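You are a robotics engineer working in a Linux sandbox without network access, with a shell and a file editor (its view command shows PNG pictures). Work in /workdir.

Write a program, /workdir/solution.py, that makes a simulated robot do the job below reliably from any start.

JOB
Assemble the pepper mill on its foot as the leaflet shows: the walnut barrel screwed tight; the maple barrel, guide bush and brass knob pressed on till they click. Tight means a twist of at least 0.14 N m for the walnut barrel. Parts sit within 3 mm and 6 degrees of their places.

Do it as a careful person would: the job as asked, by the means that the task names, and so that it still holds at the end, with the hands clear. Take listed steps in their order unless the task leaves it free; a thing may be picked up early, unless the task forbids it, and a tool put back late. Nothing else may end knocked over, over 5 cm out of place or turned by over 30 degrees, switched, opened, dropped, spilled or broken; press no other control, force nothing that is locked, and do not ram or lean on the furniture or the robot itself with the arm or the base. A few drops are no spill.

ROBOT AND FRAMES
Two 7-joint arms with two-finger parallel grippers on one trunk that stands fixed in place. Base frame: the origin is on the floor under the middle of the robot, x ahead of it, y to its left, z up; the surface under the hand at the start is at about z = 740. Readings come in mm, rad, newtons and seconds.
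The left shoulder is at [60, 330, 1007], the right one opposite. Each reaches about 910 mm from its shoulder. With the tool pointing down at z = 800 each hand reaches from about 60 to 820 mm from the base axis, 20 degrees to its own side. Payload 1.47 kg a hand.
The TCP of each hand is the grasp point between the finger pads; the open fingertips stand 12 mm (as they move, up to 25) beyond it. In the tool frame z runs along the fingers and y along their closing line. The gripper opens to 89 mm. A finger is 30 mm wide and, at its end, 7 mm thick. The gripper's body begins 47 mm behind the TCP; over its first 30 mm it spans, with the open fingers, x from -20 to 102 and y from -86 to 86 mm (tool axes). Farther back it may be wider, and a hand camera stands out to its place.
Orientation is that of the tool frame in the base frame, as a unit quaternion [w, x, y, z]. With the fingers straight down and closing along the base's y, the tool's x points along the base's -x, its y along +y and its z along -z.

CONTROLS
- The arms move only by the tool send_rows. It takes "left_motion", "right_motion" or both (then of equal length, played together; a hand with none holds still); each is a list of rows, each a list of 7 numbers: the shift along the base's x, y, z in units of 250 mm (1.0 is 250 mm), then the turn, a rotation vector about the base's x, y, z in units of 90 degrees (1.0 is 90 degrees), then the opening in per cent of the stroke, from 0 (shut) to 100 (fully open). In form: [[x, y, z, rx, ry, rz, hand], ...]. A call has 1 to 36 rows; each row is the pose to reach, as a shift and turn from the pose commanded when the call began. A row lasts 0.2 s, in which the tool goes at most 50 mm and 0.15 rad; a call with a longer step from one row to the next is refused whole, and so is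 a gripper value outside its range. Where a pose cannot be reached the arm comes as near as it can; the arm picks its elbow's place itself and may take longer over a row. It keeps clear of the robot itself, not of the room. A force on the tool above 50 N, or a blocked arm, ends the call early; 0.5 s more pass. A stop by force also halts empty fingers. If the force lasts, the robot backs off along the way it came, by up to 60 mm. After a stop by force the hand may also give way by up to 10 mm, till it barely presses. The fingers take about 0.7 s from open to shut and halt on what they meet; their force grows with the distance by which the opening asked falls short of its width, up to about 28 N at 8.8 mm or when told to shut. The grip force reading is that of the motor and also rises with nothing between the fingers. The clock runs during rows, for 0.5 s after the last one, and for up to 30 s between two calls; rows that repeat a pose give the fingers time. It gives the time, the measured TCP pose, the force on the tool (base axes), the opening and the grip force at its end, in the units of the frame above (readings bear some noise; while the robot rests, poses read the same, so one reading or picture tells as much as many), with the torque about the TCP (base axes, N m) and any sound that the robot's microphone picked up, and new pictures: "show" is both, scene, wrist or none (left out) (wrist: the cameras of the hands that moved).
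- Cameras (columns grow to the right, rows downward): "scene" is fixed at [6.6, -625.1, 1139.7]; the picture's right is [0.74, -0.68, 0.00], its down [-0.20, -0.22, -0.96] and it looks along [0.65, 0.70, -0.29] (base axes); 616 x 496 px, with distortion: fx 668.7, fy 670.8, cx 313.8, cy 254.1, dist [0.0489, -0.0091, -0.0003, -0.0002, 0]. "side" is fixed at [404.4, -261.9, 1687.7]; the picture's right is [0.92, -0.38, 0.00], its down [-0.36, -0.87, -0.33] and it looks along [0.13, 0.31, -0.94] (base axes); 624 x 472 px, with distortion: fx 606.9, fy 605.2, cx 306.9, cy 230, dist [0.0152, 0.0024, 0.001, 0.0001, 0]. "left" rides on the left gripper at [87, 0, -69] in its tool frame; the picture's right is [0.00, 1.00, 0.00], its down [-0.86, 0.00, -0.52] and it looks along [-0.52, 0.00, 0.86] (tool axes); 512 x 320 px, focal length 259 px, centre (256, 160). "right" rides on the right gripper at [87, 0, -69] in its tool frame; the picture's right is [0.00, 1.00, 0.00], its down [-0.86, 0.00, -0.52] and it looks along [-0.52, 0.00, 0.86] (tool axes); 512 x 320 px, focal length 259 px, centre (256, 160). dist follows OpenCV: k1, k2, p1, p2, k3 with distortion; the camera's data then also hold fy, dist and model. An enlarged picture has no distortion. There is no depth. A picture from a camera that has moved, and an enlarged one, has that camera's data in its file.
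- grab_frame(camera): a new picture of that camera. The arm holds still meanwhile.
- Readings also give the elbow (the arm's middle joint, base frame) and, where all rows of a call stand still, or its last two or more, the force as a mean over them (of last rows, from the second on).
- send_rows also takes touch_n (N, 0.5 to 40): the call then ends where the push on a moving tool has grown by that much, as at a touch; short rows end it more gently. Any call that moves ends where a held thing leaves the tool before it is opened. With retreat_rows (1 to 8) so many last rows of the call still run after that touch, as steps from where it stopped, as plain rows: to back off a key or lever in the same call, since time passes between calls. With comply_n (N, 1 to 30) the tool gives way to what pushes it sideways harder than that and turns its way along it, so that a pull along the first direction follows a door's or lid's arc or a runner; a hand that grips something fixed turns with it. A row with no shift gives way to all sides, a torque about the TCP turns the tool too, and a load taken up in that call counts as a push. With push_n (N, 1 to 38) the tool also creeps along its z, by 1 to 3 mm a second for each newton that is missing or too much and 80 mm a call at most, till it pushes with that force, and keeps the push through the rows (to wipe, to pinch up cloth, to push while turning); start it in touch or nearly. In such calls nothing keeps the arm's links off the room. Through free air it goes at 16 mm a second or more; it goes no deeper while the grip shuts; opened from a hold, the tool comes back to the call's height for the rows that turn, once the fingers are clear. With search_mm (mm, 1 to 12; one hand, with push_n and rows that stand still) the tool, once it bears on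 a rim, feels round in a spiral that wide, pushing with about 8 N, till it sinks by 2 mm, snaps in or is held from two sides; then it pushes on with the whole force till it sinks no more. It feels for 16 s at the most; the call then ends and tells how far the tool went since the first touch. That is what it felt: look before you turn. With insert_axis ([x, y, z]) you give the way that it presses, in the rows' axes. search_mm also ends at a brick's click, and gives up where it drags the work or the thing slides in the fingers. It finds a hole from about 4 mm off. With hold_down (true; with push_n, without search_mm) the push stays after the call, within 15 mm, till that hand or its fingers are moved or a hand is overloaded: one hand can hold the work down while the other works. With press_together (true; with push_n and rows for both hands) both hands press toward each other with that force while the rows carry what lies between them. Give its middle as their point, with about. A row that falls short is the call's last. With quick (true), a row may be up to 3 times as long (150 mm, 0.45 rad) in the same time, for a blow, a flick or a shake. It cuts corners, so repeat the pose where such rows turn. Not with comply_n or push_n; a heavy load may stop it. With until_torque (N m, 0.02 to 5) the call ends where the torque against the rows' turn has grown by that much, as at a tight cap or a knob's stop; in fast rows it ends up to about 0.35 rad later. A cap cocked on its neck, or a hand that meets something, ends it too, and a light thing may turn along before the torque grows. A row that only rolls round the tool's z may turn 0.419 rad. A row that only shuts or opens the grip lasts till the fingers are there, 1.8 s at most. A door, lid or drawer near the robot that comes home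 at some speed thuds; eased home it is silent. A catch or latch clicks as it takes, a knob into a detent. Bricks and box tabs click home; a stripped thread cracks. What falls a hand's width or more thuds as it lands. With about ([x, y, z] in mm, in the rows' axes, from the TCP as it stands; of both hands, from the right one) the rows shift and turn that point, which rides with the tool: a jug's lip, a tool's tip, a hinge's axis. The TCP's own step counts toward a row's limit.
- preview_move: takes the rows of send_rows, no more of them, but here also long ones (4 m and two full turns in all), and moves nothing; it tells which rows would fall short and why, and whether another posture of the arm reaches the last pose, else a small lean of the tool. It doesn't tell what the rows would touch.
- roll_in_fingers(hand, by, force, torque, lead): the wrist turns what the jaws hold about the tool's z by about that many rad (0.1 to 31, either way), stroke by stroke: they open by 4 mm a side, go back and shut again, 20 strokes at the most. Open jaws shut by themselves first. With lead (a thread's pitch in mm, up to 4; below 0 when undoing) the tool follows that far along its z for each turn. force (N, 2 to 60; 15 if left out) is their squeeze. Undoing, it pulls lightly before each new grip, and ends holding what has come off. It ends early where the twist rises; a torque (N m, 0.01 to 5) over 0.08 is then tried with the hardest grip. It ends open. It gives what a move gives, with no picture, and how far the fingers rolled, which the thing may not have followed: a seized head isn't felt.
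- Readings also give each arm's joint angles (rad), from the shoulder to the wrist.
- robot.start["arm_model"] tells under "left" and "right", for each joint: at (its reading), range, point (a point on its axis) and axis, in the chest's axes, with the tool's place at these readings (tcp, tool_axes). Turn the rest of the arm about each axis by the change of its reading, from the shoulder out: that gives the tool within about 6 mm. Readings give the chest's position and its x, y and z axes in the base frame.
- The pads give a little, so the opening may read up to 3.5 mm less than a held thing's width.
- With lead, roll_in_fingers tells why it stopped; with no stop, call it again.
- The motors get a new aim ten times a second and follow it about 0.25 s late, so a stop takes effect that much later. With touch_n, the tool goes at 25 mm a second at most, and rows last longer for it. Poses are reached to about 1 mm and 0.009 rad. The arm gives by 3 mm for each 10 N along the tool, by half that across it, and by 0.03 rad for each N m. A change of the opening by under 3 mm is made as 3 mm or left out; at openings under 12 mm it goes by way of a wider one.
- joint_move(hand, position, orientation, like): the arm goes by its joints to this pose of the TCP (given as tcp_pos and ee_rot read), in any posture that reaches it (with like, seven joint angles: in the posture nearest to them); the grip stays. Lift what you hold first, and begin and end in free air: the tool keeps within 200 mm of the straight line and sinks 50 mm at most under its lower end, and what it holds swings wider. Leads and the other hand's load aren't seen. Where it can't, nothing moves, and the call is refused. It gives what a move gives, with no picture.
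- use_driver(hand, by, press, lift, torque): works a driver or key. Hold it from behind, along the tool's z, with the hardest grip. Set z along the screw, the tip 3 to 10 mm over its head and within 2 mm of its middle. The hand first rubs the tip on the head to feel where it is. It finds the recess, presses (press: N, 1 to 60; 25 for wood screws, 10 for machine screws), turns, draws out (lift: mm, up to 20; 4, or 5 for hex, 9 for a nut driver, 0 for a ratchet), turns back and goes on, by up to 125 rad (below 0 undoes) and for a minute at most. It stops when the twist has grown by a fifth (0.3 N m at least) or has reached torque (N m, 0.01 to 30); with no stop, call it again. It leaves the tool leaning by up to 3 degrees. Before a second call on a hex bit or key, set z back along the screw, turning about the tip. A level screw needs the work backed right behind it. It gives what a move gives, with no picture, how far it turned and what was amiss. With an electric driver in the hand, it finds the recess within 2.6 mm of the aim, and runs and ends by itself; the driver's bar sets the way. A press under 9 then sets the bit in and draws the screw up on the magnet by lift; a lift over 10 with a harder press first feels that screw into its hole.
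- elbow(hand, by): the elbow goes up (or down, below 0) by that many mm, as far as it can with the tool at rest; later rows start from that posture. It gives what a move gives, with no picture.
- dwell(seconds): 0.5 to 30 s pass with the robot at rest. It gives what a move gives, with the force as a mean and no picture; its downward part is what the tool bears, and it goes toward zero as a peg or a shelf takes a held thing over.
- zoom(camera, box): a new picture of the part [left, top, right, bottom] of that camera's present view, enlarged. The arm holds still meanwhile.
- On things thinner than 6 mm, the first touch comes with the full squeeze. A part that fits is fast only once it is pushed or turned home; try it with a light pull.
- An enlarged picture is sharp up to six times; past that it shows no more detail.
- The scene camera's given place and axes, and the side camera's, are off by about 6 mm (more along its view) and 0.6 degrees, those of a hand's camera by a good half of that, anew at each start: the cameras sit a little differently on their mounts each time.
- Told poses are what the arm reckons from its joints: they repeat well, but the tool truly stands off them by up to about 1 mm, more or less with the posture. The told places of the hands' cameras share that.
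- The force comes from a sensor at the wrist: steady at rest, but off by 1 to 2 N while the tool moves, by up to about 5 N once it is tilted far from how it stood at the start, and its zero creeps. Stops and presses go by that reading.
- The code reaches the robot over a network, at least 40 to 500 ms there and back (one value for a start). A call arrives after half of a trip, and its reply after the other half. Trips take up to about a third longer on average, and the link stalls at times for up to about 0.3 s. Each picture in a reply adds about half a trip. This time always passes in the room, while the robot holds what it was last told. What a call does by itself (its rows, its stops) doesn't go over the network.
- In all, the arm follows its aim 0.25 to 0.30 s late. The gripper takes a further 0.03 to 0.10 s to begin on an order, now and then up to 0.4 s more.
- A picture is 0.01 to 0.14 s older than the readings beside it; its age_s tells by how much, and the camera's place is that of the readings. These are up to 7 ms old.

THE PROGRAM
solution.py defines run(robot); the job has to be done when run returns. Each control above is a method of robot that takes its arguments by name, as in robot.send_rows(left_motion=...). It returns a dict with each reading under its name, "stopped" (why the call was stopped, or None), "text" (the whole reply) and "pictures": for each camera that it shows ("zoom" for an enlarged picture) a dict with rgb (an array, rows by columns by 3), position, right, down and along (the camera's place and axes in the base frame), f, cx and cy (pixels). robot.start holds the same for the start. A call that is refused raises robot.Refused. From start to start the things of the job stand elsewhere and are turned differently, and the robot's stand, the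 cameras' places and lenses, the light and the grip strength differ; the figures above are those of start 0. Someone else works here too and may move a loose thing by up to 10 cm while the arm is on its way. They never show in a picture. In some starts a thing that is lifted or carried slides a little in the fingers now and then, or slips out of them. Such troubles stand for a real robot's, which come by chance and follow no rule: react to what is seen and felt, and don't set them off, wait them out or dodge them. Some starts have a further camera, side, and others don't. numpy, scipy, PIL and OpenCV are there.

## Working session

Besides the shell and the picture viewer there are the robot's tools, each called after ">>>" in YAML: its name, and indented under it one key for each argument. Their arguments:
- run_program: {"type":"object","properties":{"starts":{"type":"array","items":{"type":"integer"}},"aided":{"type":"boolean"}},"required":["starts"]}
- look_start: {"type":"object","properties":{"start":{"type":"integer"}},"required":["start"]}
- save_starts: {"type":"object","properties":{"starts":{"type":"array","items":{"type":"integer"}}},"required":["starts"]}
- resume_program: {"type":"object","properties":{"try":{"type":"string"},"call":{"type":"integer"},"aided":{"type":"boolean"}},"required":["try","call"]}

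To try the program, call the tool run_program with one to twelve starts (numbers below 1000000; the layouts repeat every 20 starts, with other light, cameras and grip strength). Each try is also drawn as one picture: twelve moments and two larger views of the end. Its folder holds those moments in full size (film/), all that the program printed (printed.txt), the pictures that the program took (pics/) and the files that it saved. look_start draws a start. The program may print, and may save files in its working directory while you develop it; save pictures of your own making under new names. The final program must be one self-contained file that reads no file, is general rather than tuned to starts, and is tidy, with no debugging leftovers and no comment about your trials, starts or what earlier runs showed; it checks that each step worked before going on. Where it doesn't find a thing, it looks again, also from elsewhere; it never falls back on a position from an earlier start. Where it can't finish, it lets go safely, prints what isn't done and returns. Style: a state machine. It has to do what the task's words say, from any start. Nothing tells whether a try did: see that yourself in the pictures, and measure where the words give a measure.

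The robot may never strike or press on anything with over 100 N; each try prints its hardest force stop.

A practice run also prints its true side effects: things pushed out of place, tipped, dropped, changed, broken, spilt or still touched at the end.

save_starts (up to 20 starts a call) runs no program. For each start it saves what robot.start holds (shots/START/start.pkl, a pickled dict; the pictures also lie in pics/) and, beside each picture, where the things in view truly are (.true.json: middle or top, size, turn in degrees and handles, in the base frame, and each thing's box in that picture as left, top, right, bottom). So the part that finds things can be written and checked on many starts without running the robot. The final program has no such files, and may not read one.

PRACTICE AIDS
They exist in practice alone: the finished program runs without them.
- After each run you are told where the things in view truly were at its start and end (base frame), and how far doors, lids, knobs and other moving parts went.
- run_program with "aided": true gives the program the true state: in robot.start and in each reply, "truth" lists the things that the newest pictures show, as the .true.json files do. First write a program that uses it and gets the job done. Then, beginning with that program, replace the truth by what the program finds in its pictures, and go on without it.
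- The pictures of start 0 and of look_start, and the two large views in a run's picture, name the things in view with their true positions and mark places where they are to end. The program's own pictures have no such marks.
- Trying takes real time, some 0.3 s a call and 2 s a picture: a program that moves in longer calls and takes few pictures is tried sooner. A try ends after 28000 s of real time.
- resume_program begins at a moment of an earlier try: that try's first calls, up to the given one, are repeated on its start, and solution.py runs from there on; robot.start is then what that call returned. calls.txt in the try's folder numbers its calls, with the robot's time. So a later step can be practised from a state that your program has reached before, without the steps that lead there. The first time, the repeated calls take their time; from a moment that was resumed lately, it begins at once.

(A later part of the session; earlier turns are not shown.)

View /workdir/runs/042_start748/film.png

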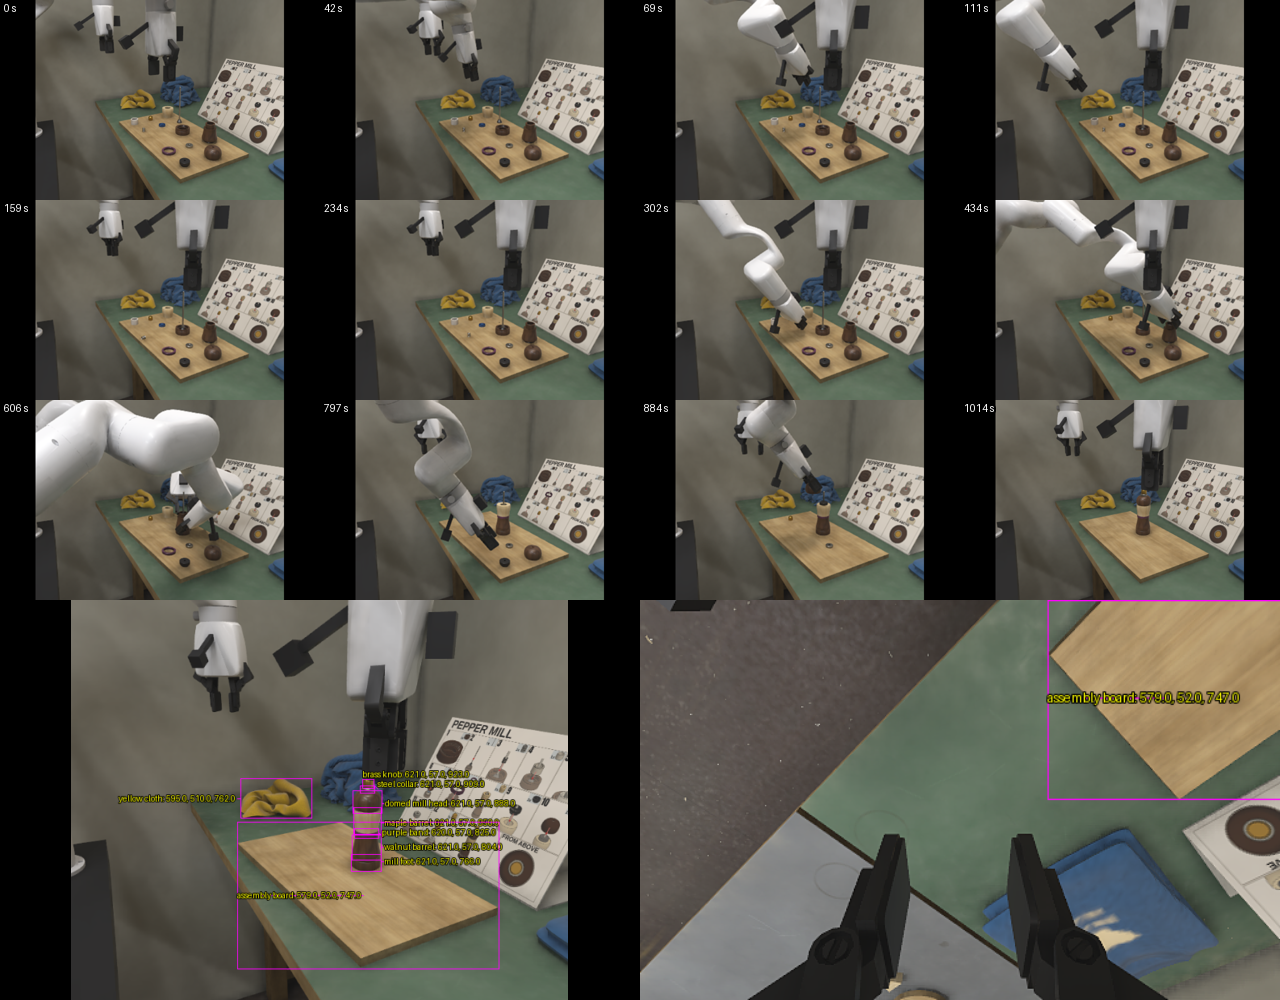

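>>> run_program:
  starts: [853,874,895,916,937,958,979,1000]

```text
start 853: the program ran to its end; ended at 858 s after 453 calls; force stops 0; side effects: none; picture: runs/043_start853/film.png
truly, at the start (base frame, mm): mill foot middle [600.0, 107.0, 766.0], turned -87.0 degrees; grinder shaft middle [646.0, 204.0, 830.0], turned -87.0 degrees; coil spring middle [471.0, 191.0, 761.0], turned -87.0 degrees; ring burr middle [467.0, 280.0, 765.0], turned -87.0 degrees; blue spring seat middle [561.0, 205.0, 758.0], turned -87.0 degrees; purple band middle [481.0, 1.0, 758.0], turned -87.0 degrees; domed mill head middle [590.0, -89.0, 771.0], turned -87.0 degrees; steel collar middle [561.0, 0.0, 758.0], turned -87.0 degrees; walnut barrel middle [651.0, 4.0, 788.0], turned -87.0 degrees; maple barrel middle [636.0, 294.0, 775.0], turned -87.0 degrees; guide bush middle [485.0, -89.0, 762.0], turned -87.0 degrees; brass knob middle [546.0, 289.0, 763.0], turned -87.0 degrees; yellow cloth middle [595.0, 560.0, 762.0], its own corners [[538.0, 620.0, 741.0], [489.0, 519.0, 744.0], [673.0, 560.0, 741.0], [637.0, 672.0, 741.0]], 24% lying open; assembly board middle [561.0, 105.0, 747.0], turned -87.0 degrees
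truly, at the end (base frame, mm): mill foot middle [601.0, 106.0, 766.0], turned -87.0 degrees; grinder shaft middle [601.0, 106.0, 838.0], turned -98.0 degrees; coil spring middle [602.0, 105.0, 783.0], turned -91.0 degrees; ring burr middle [601.0, 106.0, 773.0], turned -114.0 degrees; blue spring seat middle [601.0, 106.0, 794.0], turned -86.0 degrees; purple band middle [601.0, 106.0, 825.0], turned -72.0 degrees; domed mill head middle [601.0, 106.0, 888.0], turned -72.0 degrees; steel collar middle [601.0, 106.0, 909.0], turned -77.0 degrees; walnut barrel middle [601.0, 106.0, 804.0], turned -71.0 degrees; maple barrel middle [601.0, 106.0, 850.0], turned -107.0 degrees; guide bush middle [601.0, 106.0, 872.0], turned -66.0 degrees; brass knob middle [601.0, 106.0, 923.0], turned -105.0 degrees; yellow cloth middle [595.0, 560.0, 762.0], its own corners [[538.0, 620.0, 741.0], [489.0, 519.0, 744.0], [673.0, 560.0, 741.0], [637.0, 672.0, 741.0]], 24% lying open; assembly board middle [561.0, 105.0, 747.0], turned -87.0 degrees
The walnut barrel is tight at 0.19 N m
The maple barrel is home, with a click
The guide bush is home, with a click
The brass knob is home, with a click

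start 874: the program ran to its end; ended at 891 s after 503 calls; force stops 0; side effects: none; picture: runs/043_start874/film.png
truly, at the start (base frame, mm): mill foot middle [510.0, 5.0, 766.0], turned -90.0 degrees; grinder shaft middle [560.0, 100.0, 830.0], turned -90.0 degrees; coil spring middle [385.0, 95.0, 761.0], turned -90.0 degrees; ring burr middle [385.0, 185.0, 765.0], turned -90.0 degrees; blue spring seat middle [475.0, 105.0, 758.0], turned -90.0 degrees; purple band middle [385.0, -95.0, 758.0], turned -90.0 degrees; domed mill head middle [490.0, -190.0, 771.0], turned -90.0 degrees; steel collar middle [465.0, -100.0, 758.0], turned -90.0 degrees; walnut barrel middle [555.0, -100.0, 788.0], turned -90.0 degrees; maple barrel middle [555.0, 190.0, 775.0], turned -90.0 degrees; guide bush middle [385.0, -185.0, 762.0], turned -90.0 degrees; brass knob middle [465.0, 190.0, 763.0], turned -90.0 degrees; yellow cloth middle [495.0, 460.0, 762.0], its own corners [[438.0, 520.0, 741.0], [389.0, 419.0, 744.0], [574.0, 459.0, 741.0], [538.0, 572.0, 741.0]], 24% lying open; assembly board middle [470.0, 5.0, 747.0], turned -90.0 degrees; leaflet middle [766.0, 53.0, 873.0], turned -88.0 degrees; blue t-shirt middle [752.0, 457.0, 784.0], its own corners (two of the hem, then the upper outer ends) [[658.0, 449.0, 743.0], [762.0, 476.0, 742.0], [671.0, 329.0, 752.0], [683.0, 517.0, 741.0]], the middle of its top edge [862.0, 425.0, 745.0], 12% lying open
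truly, at the end (base frame, mm): mill foot middle [512.0, 5.0, 766.0], turned -90.0 degrees; grinder shaft middle [512.0, 5.0, 838.0], turned -101.0 degrees; coil spring middle [513.0, 5.0, 783.0], turned -84.0 degrees; ring burr middle [512.0, 6.0, 773.0], turned -101.0 degrees; blue spring seat middle [513.0, 5.0, 794.0], turned -98.0 degrees; purple band middle [512.0, 6.0, 825.0], turned -89.0 degrees; domed mill head middle [512.0, 6.0, 888.0], turned -71.0 degrees; steel collar middle [512.0, 6.0, 909.0], turned -82.0 degrees; walnut barrel middle [512.0, 5.0, 804.0], turned -86.0 degrees; maple barrel middle [512.0, 5.0, 850.0], turned -110.0 degrees; guide bush middle [512.0, 5.0, 872.0], turned -77.0 degrees; brass knob middle [512.0, 5.0, 923.0], turned -107.0 degrees; yellow cloth middle [495.0, 460.0, 762.0], its own corners [[438.0, 520.0, 741.0], [389.0, 419.0, 744.0], [574.0, 459.0, 741.0], [538.0, 572.0, 741.0]], 24% lying open; assembly board middle [470.0, 5.0, 747.0], turned -90.0 degrees
Setback: the coil spring is not where it should be
The walnut barrel is tight at 0.19 N m
The maple barrel is home, with a click
The guide bush is home, with a click
The brass knob is home, with a click

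start 895: the program ran to its end; ended at 1024 s after 483 calls; force stops 0; side effects: none; picture: runs/043_start895/film.png
truly, at the start (base frame, mm): mill foot middle [532.0, -46.0, 766.0], turned -88.0 degrees; grinder shaft middle [580.0, 50.0, 830.0], turned -88.0 degrees; coil spring middle [405.0, 40.0, 761.0], turned -88.0 degrees; ring burr middle [402.0, 130.0, 765.0], turned -88.0 degrees; blue spring seat middle [495.0, 53.0, 758.0], turned -88.0 degrees; purple band middle [410.0, -150.0, 758.0], turned -88.0 degrees; domed mill head middle [518.0, -242.0, 771.0], turned -88.0 degrees; steel collar middle [490.0, -152.0, 758.0], turned -88.0 degrees; walnut barrel middle [580.0, -150.0, 788.0], turned -88.0 degrees; maple barrel middle [572.0, 140.0, 775.0], turned -88.0 degrees; guide bush middle [413.0, -240.0, 762.0], turned -88.0 degrees; brass knob middle [482.0, 137.0, 763.0], turned -88.0 degrees; assembly board middle [492.0, -47.0, 747.0], turned -88.0 degrees; yellow cloth middle [495.0, 410.0, 762.0], its own corners [[438.0, 470.0, 741.0], [389.0, 369.0, 744.0], [573.0, 409.0, 741.0], [538.0, 522.0, 741.0]], 24% lying open
truly, at the end (base frame, mm): mill foot middle [533.0, -46.0, 766.0], turned -88.0 degrees; grinder shaft middle [533.0, -46.0, 838.0], turned -88.0 degrees; coil spring middle [533.0, -45.0, 783.0], turned -95.0 degrees; ring burr middle [533.0, -46.0, 773.0], turned -91.0 degrees; blue spring seat middle [533.0, -46.0, 794.0], turned -86.0 degrees; purple band middle [533.0, -46.0, 825.0], turned -85.0 degrees; domed mill head middle [533.0, -46.0, 888.0], turned -67.0 degrees; steel collar middle [533.0, -46.0, 909.0], turned -80.0 degrees; walnut barrel middle [533.0, -46.0, 804.0], turned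 -95.0 degrees; maple barrel middle [533.0, -46.0, 850.0], turned -105.0 degrees; guide bush middle [533.0, -46.0, 872.0], turned -72.0 degrees; brass knob middle [533.0, -46.0, 923.0], turned -102.0 degrees; yellow cloth middle [495.0, 410.0, 762.0], its own corners [[438.0, 470.0, 741.0], [389.0, 369.0, 744.0], [573.0, 409.0, 741.0], [538.0, 522.0, 741.0]], 24% lying open; assembly board middle [493.0, -47.0, 747.0], turned -88.0 degrees
The walnut barrel is tight at 0.21 N m
The maple barrel is home, with a click
The guide bush is home, with a click
The brass knob is home, with a click

start 916: the program ran to its end; ended at 856 s after 486 calls; force stops 0; side effects: none; picture: runs/043_start916/film.png
truly, at the start (base frame, mm): mill foot middle [670.0, -42.0, 766.0], turned -88.0 degrees; grinder shaft middle [717.0, 55.0, 830.0], turned -88.0 degrees; coil spring middle [542.0, 44.0, 761.0], turned -88.0 degrees; ring burr middle [540.0, 134.0, 765.0], turned -88.0 degrees; blue spring seat middle [632.0, 57.0, 758.0], turned -88.0 degrees; purple band middle [548.0, -146.0, 758.0], turned -88.0 degrees; domed mill head middle [656.0, -237.0, 771.0], turned -88.0 degrees; steel collar middle [628.0, -148.0, 758.0], turned -88.0 degrees; walnut barrel middle [718.0, -145.0, 788.0], turned -88.0 degrees; maple barrel middle [709.0, 144.0, 775.0], turned -88.0 degrees; guide bush middle [551.0, -236.0, 762.0], turned -88.0 degrees; brass knob middle [619.0, 142.0, 763.0], turned -88.0 degrees; assembly board middle [630.0, -43.0, 747.0], turned -88.0 degrees; yellow cloth middle [645.0, 410.0, 762.0], its own corners [[588.0, 470.0, 741.0], [539.0, 369.0, 744.0], [723.0, 409.0, 741.0], [688.0, 522.0, 741.0]], 24% lying open
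truly, at the end (base frame, mm): mill foot middle [670.0, -40.0, 766.0], turned -88.0 degrees; grinder shaft middle [670.0, -41.0, 838.0], turned -97.0 degrees; coil spring middle [670.0, -41.0, 783.0], turned -90.0 degrees; ring burr middle [671.0, -40.0, 773.0], turned -91.0 degrees; blue spring seat middle [670.0, -41.0, 794.0], turned -95.0 degrees; purple band middle [670.0, -40.0, 825.0], turned -83.0 degrees; domed mill head middle [670.0, -41.0, 888.0], turned -72.0 degrees; steel collar middle [670.0, -40.0, 909.0], turned -81.0 degrees; walnut barrel middle [670.0, -40.0, 804.0], turned -96.0 degrees; maple barrel middle [670.0, -40.0, 850.0], turned -103.0 degrees; guide bush middle [670.0, -40.0, 872.0], turned -68.0 degrees; brass knob middle [670.0, -41.0, 923.0], turned -112.0 degrees; yellow cloth middle [645.0, 410.0, 762.0], its own corners [[588.0, 470.0, 741.0], [539.0, 369.0, 744.0], [723.0, 409.0, 741.0], [688.0, 522.0, 741.0]], 24% lying open
Setback: the ring burr is not where it should be
The walnut barrel is tight at 0.18 N m
The maple barrel is home, with a click
The guide bush is home, with a click
The brass knob is home, with a click

start 937: the program ran to its end; ended at 917 s after 516 calls; force stops 0; side effects: none; picture: runs/043_start937/film.png
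truly, at the start (base frame, mm): mill foot middle [610.0, -45.0, 766.0], turned -90.0 degrees; grinder shaft middle [660.0, 50.0, 830.0], turned -90.0 degrees; coil spring middle [485.0, 45.0, 761.0], turned -90.0 degrees; ring burr middle [485.0, 135.0, 765.0], turned -90.0 degrees; blue spring seat middle [575.0, 55.0, 758.0], turned -90.0 degrees; purple band middle [485.0, -145.0, 758.0], turned -90.0 degrees; domed mill head middle [590.0, -240.0, 771.0], turned -90.0 degrees; steel collar middle [565.0, -150.0, 758.0], turned -90.0 degrees; walnut barrel middle [655.0, -150.0, 788.0], turned -90.0 degrees; maple barrel middle [655.0, 140.0, 775.0], turned -90.0 degrees; guide bush middle [485.0, -235.0, 762.0], turned -90.0 degrees; brass knob middle [565.0, 140.0, 763.0], turned -90.0 degrees; assembly board middle [570.0, -45.0, 747.0], turned -90.0 degrees
truly, at the end (base frame, mm): mill foot middle [609.0, -46.0, 766.0], turned -91.0 degrees; grinder shaft middle [609.0, -47.0, 838.0], turned -100.0 degrees; coil spring middle [609.0, -47.0, 783.0], turned -82.0 degrees; ring burr middle [609.0, -46.0, 773.0], turned -100.0 degrees; blue spring seat middle [609.0, -47.0, 794.0], turned -98.0 degrees; purple band middle [609.0, -46.0, 825.0], turned -93.0 degrees; domed mill head middle [609.0, -47.0, 888.0], turned -72.0 degrees; steel collar middle [609.0, -47.0, 909.0], turned -87.0 degrees; walnut barrel middle [609.0, -46.0, 804.0], turned -101.0 degrees; maple barrel middle [609.0, -46.0, 850.0], turned -107.0 degrees; guide bush middle [609.0, -46.0, 872.0], turned -75.0 degrees; brass knob middle [609.0, -47.0, 923.0], turned -101.0 degrees; yellow cloth middle [595.0, 410.0, 762.0], its own corners [[538.0, 470.0, 741.0], [489.0, 369.0, 744.0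], [673.0, 409.0, 741.0], [638.0, 522.0, 741.0]], 24% lying open; assembly board middle [570.0, -45.0, 747.0], turned -90.0 degrees
Setback: the coil spring is not where it should be
The walnut barrel is tight at 0.24 N m
The maple barrel is home, with a click
The guide bush is home, with a click
Setback: the steel collar slipped out of the fingers
The brass knob is home, with a click

start 958: the program ran to its end; ended at 952 s after 477 calls; force stops 0; side effects: none; picture: runs/043_start958/film.png
truly, at the start (base frame, mm): mill foot middle [510.0, 55.0, 766.0], turned -90.0 degrees; grinder shaft middle [560.0, 150.0, 830.0], turned -90.0 degrees; coil spring middle [385.0, 145.0, 761.0], turned -90.0 degrees; ring burr middle [385.0, 235.0, 765.0], turned -90.0 degrees; blue spring seat middle [475.0, 155.0, 758.0], turned -90.0 degrees; purple band middle [385.0, -45.0, 758.0], turned -90.0 degrees; domed mill head middle [490.0, -140.0, 771.0], turned -90.0 degrees; steel collar middle [465.0, -50.0, 758.0], turned -90.0 degrees; walnut barrel middle [555.0, -50.0, 788.0], turned -90.0 degrees; maple barrel middle [555.0, 240.0, 775.0], turned -90.0 degrees; guide bush middle [385.0, -135.0, 762.0], turned -90.0 degrees; brass knob middle [465.0, 240.0, 763.0], turned -90.0 degrees; assembly board middle [470.0, 55.0, 747.0], turned -90.0 degrees; yellow cloth middle [495.0, 510.0, 762.0], its own corners [[438.0, 570.0, 741.0], [389.0, 469.0, 744.0], [574.0, 509.0, 741.0], [538.0, 622.0, 741.0]], 24% lying open; leaflet middle [736.0, 99.0, 873.0], turned -88.0 degrees
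truly, at the end (base frame, mm): mill foot middle [511.0, 55.0, 766.0], turned -90.0 degrees; grinder shaft middle [511.0, 55.0, 838.0], turned -102.0 degrees; coil spring middle [511.0, 55.0, 783.0], turned -96.0 degrees; ring burr middle [511.0, 55.0, 773.0], turned -105.0 degrees; blue spring seat middle [511.0, 55.0, 794.0], turned -89.0 degrees; purple band middle [511.0, 55.0, 825.0], turned -84.0 degrees; domed mill head middle [511.0, 56.0, 888.0], turned -73.0 degrees; steel collar middle [510.0, 55.0, 909.0], turned -83.0 degrees; walnut barrel middle [511.0, 55.0, 804.0], turned -76.0 degrees; maple barrel middle [511.0, 55.0, 850.0], turned -112.0 degrees; guide bush middle [511.0, 55.0, 872.0], turned -80.0 degrees; brass knob middle [511.0, 55.0, 923.0], turned -107.0 degrees; yellow cloth middle [495.0, 510.0, 762.0], its own corners [[438.0, 570.0, 741.0], [389.0, 469.0, 744.0], [574.0, 509.0, 741.0], [538.0, 622.0, 741.0]], 24% lying open; assembly board middle [470.0, 55.0, 747.0], turned -90.0 degrees
The walnut barrel is tight at 0.22 N m
Setback: the purple band is not where it should be
The maple barrel is home, with a click
The guide bush is home, with a click
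The brass knob is home, with a click

start 979: the program ran to its end; ended at 991 s after 469 calls; force stops 0; side effects: none; picture: runs/043_start979/film.png
truly, at the start (base frame, mm): mill foot middle [680.0, 6.0, 766.0], turned -88.0 degrees; grinder shaft middle [727.0, 103.0, 830.0], turned -88.0 degrees; coil spring middle [553.0, 93.0, 761.0], turned -88.0 degrees; ring burr middle [550.0, 183.0, 765.0], turned -88.0 degrees; blue spring seat middle [642.0, 105.0, 758.0], turned -88.0 degrees; purple band middle [558.0, -97.0, 758.0], turned -88.0 degrees; domed mill head middle [666.0, -189.0, 771.0], turned -88.0 degrees; steel collar middle [638.0, -100.0, 758.0], turned -88.0 degrees; walnut barrel middle [728.0, -97.0, 788.0], turned -88.0 degrees; maple barrel middle [720.0, 193.0, 775.0], turned -88.0 degrees; guide bush middle [561.0, -187.0, 762.0], turned -88.0 degrees; brass knob middle [630.0, 190.0, 763.0], turned -88.0 degrees; assembly board middle [640.0, 5.0, 747.0], turned -88.0 degrees
truly, at the end (base frame, mm): mill foot middle [682.0, 6.0, 766.0], turned -88.0 degrees; grinder shaft middle [682.0, 6.0, 838.0], turned -97.0 degrees; coil spring middle [682.0, 5.0, 783.0], turned -97.0 degrees; ring burr middle [681.0, 6.0, 773.0], turned -99.0 degrees; blue spring seat middle [682.0, 6.0, 794.0], turned -85.0 degrees; purple band middle [681.0, 5.0, 825.0], turned -85.0 degrees; domed mill head middle [682.0, 6.0, 888.0], turned -73.0 degrees; steel collar middle [682.0, 5.0, 909.0], turned -83.0 degrees; walnut barrel middle [682.0, 6.0, 804.0], turned -86.0 degrees; maple barrel middle [682.0, 6.0, 850.0], turned -104.0 degrees; guide bush middle [682.0, 6.0, 872.0], turned -76.0 degrees; brass knob middle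 [682.0, 6.0, 923.0], turned -112.0 degrees; yellow cloth middle [645.0, 460.0, 762.0], its own corners [[588.0, 520.0, 741.0], [539.0, 419.0, 744.0], [724.0, 459.0, 741.0], [688.0, 572.0, 741.0]], 24% lying open
The walnut barrel is tight at 0.21 N m
The maple barrel is home, with a click
The guide bush is home, with a click
The brass knob is home, with a click

start 1000: the program ran to its end; ended at 1052 s after 579 calls; force stops 0; side effects: none; picture: runs/043_start1000/film.png
truly, at the start (base frame, mm): mill foot middle [610.0, -45.0, 766.0], turned -90.0 degrees; grinder shaft middle [660.0, 50.0, 830.0], turned -90.0 degrees; coil spring middle [485.0, 45.0, 761.0], turned -90.0 degrees; ring burr middle [485.0, 135.0, 765.0], turned -90.0 degrees; blue spring seat middle [575.0, 55.0, 758.0], turned -90.0 degrees; purple band middle [485.0, -145.0, 758.0], turned -90.0 degrees; domed mill head middle [590.0, -240.0, 771.0], turned -90.0 degrees; steel collar middle [565.0, -150.0, 758.0], turned -90.0 degrees; walnut barrel middle [655.0, -150.0, 788.0], turned -90.0 degrees; maple barrel middle [655.0, 140.0, 775.0], turned -90.0 degrees; guide bush middle [485.0, -235.0, 762.0], turned -90.0 degrees; brass knob middle [565.0, 140.0, 763.0], turned -90.0 degrees; assembly board middle [570.0, -45.0, 747.0], turned -90.0 degrees
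truly, at the end (base frame, mm): mill foot middle [611.0, -46.0, 766.0], turned -91.0 degrees; grinder shaft middle [611.0, -46.0, 838.0], turned -97.0 degrees; coil spring middle [611.0, -46.0, 783.0], turned -90.0 degrees; ring burr middle [611.0, -45.0, 773.0], turned -88.0 degrees; blue spring seat middle [611.0, -46.0, 794.0], turned -94.0 degrees; purple band middle [611.0, -46.0, 825.0], turned -86.0 degrees; domed mill head middle [611.0, -46.0, 888.0], turned -72.0 degrees; steel collar middle [611.0, -46.0, 909.0], turned -83.0 degrees; walnut barrel middle [611.0, -46.0, 804.0], turned -96.0 degrees; maple barrel middle [611.0, -46.0, 850.0], turned -107.0 degrees; guide bush middle [611.0, -46.0, 872.0], turned -75.0 degrees; brass knob middle [611.0, -46.0, 923.0], turned -104.0 degrees; yellow cloth middle [595.0, 410.0, 762.0], its own corners [[538.0, 470.0, 741.0], [489.0, 369.0, 744.0], [673.0, 409.0, 741.0], [638.0, 522.0, 741.0]], 24% lying open; assembly board middle [570.0, -45.0, 747.0], turned -90.0 degrees
The walnut barrel is tight at 0.17 N m
The maple barrel is home, with a click
The guide bush is home, with a click
The brass knob is home, with a click
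```

```bash
cd /workdir; cmp solution.py runs/043_start1000/solution.py && cmp solution.py final_v3.py && echo "solution.py is the tested version"; cat runs/04[23]_*/printed.txt | grep -c "with a click"; grep -l "slipped" runs/04[23]_*/printed.txt | wc -l; grep -l "not where" runs/04[23]_*/printed.txt | wc -l; grep -ho "tight at [0-9.]*" runs/04[23]_*/printed.txt | sort | uniq -c; grep -hE "Stuck|Not done|no click" runs/04[23]_*/printed.txt
```

```text
solution.py is the tested version
60
4
9
      1 tight at 0.17
      4 tight at 0.18
      3 tight at 0.19
      1 tight at 0.20
      4 tight at 0.21
      3 tight at 0.22
      2 tight at 0.24
      2 tight at 0.25
```

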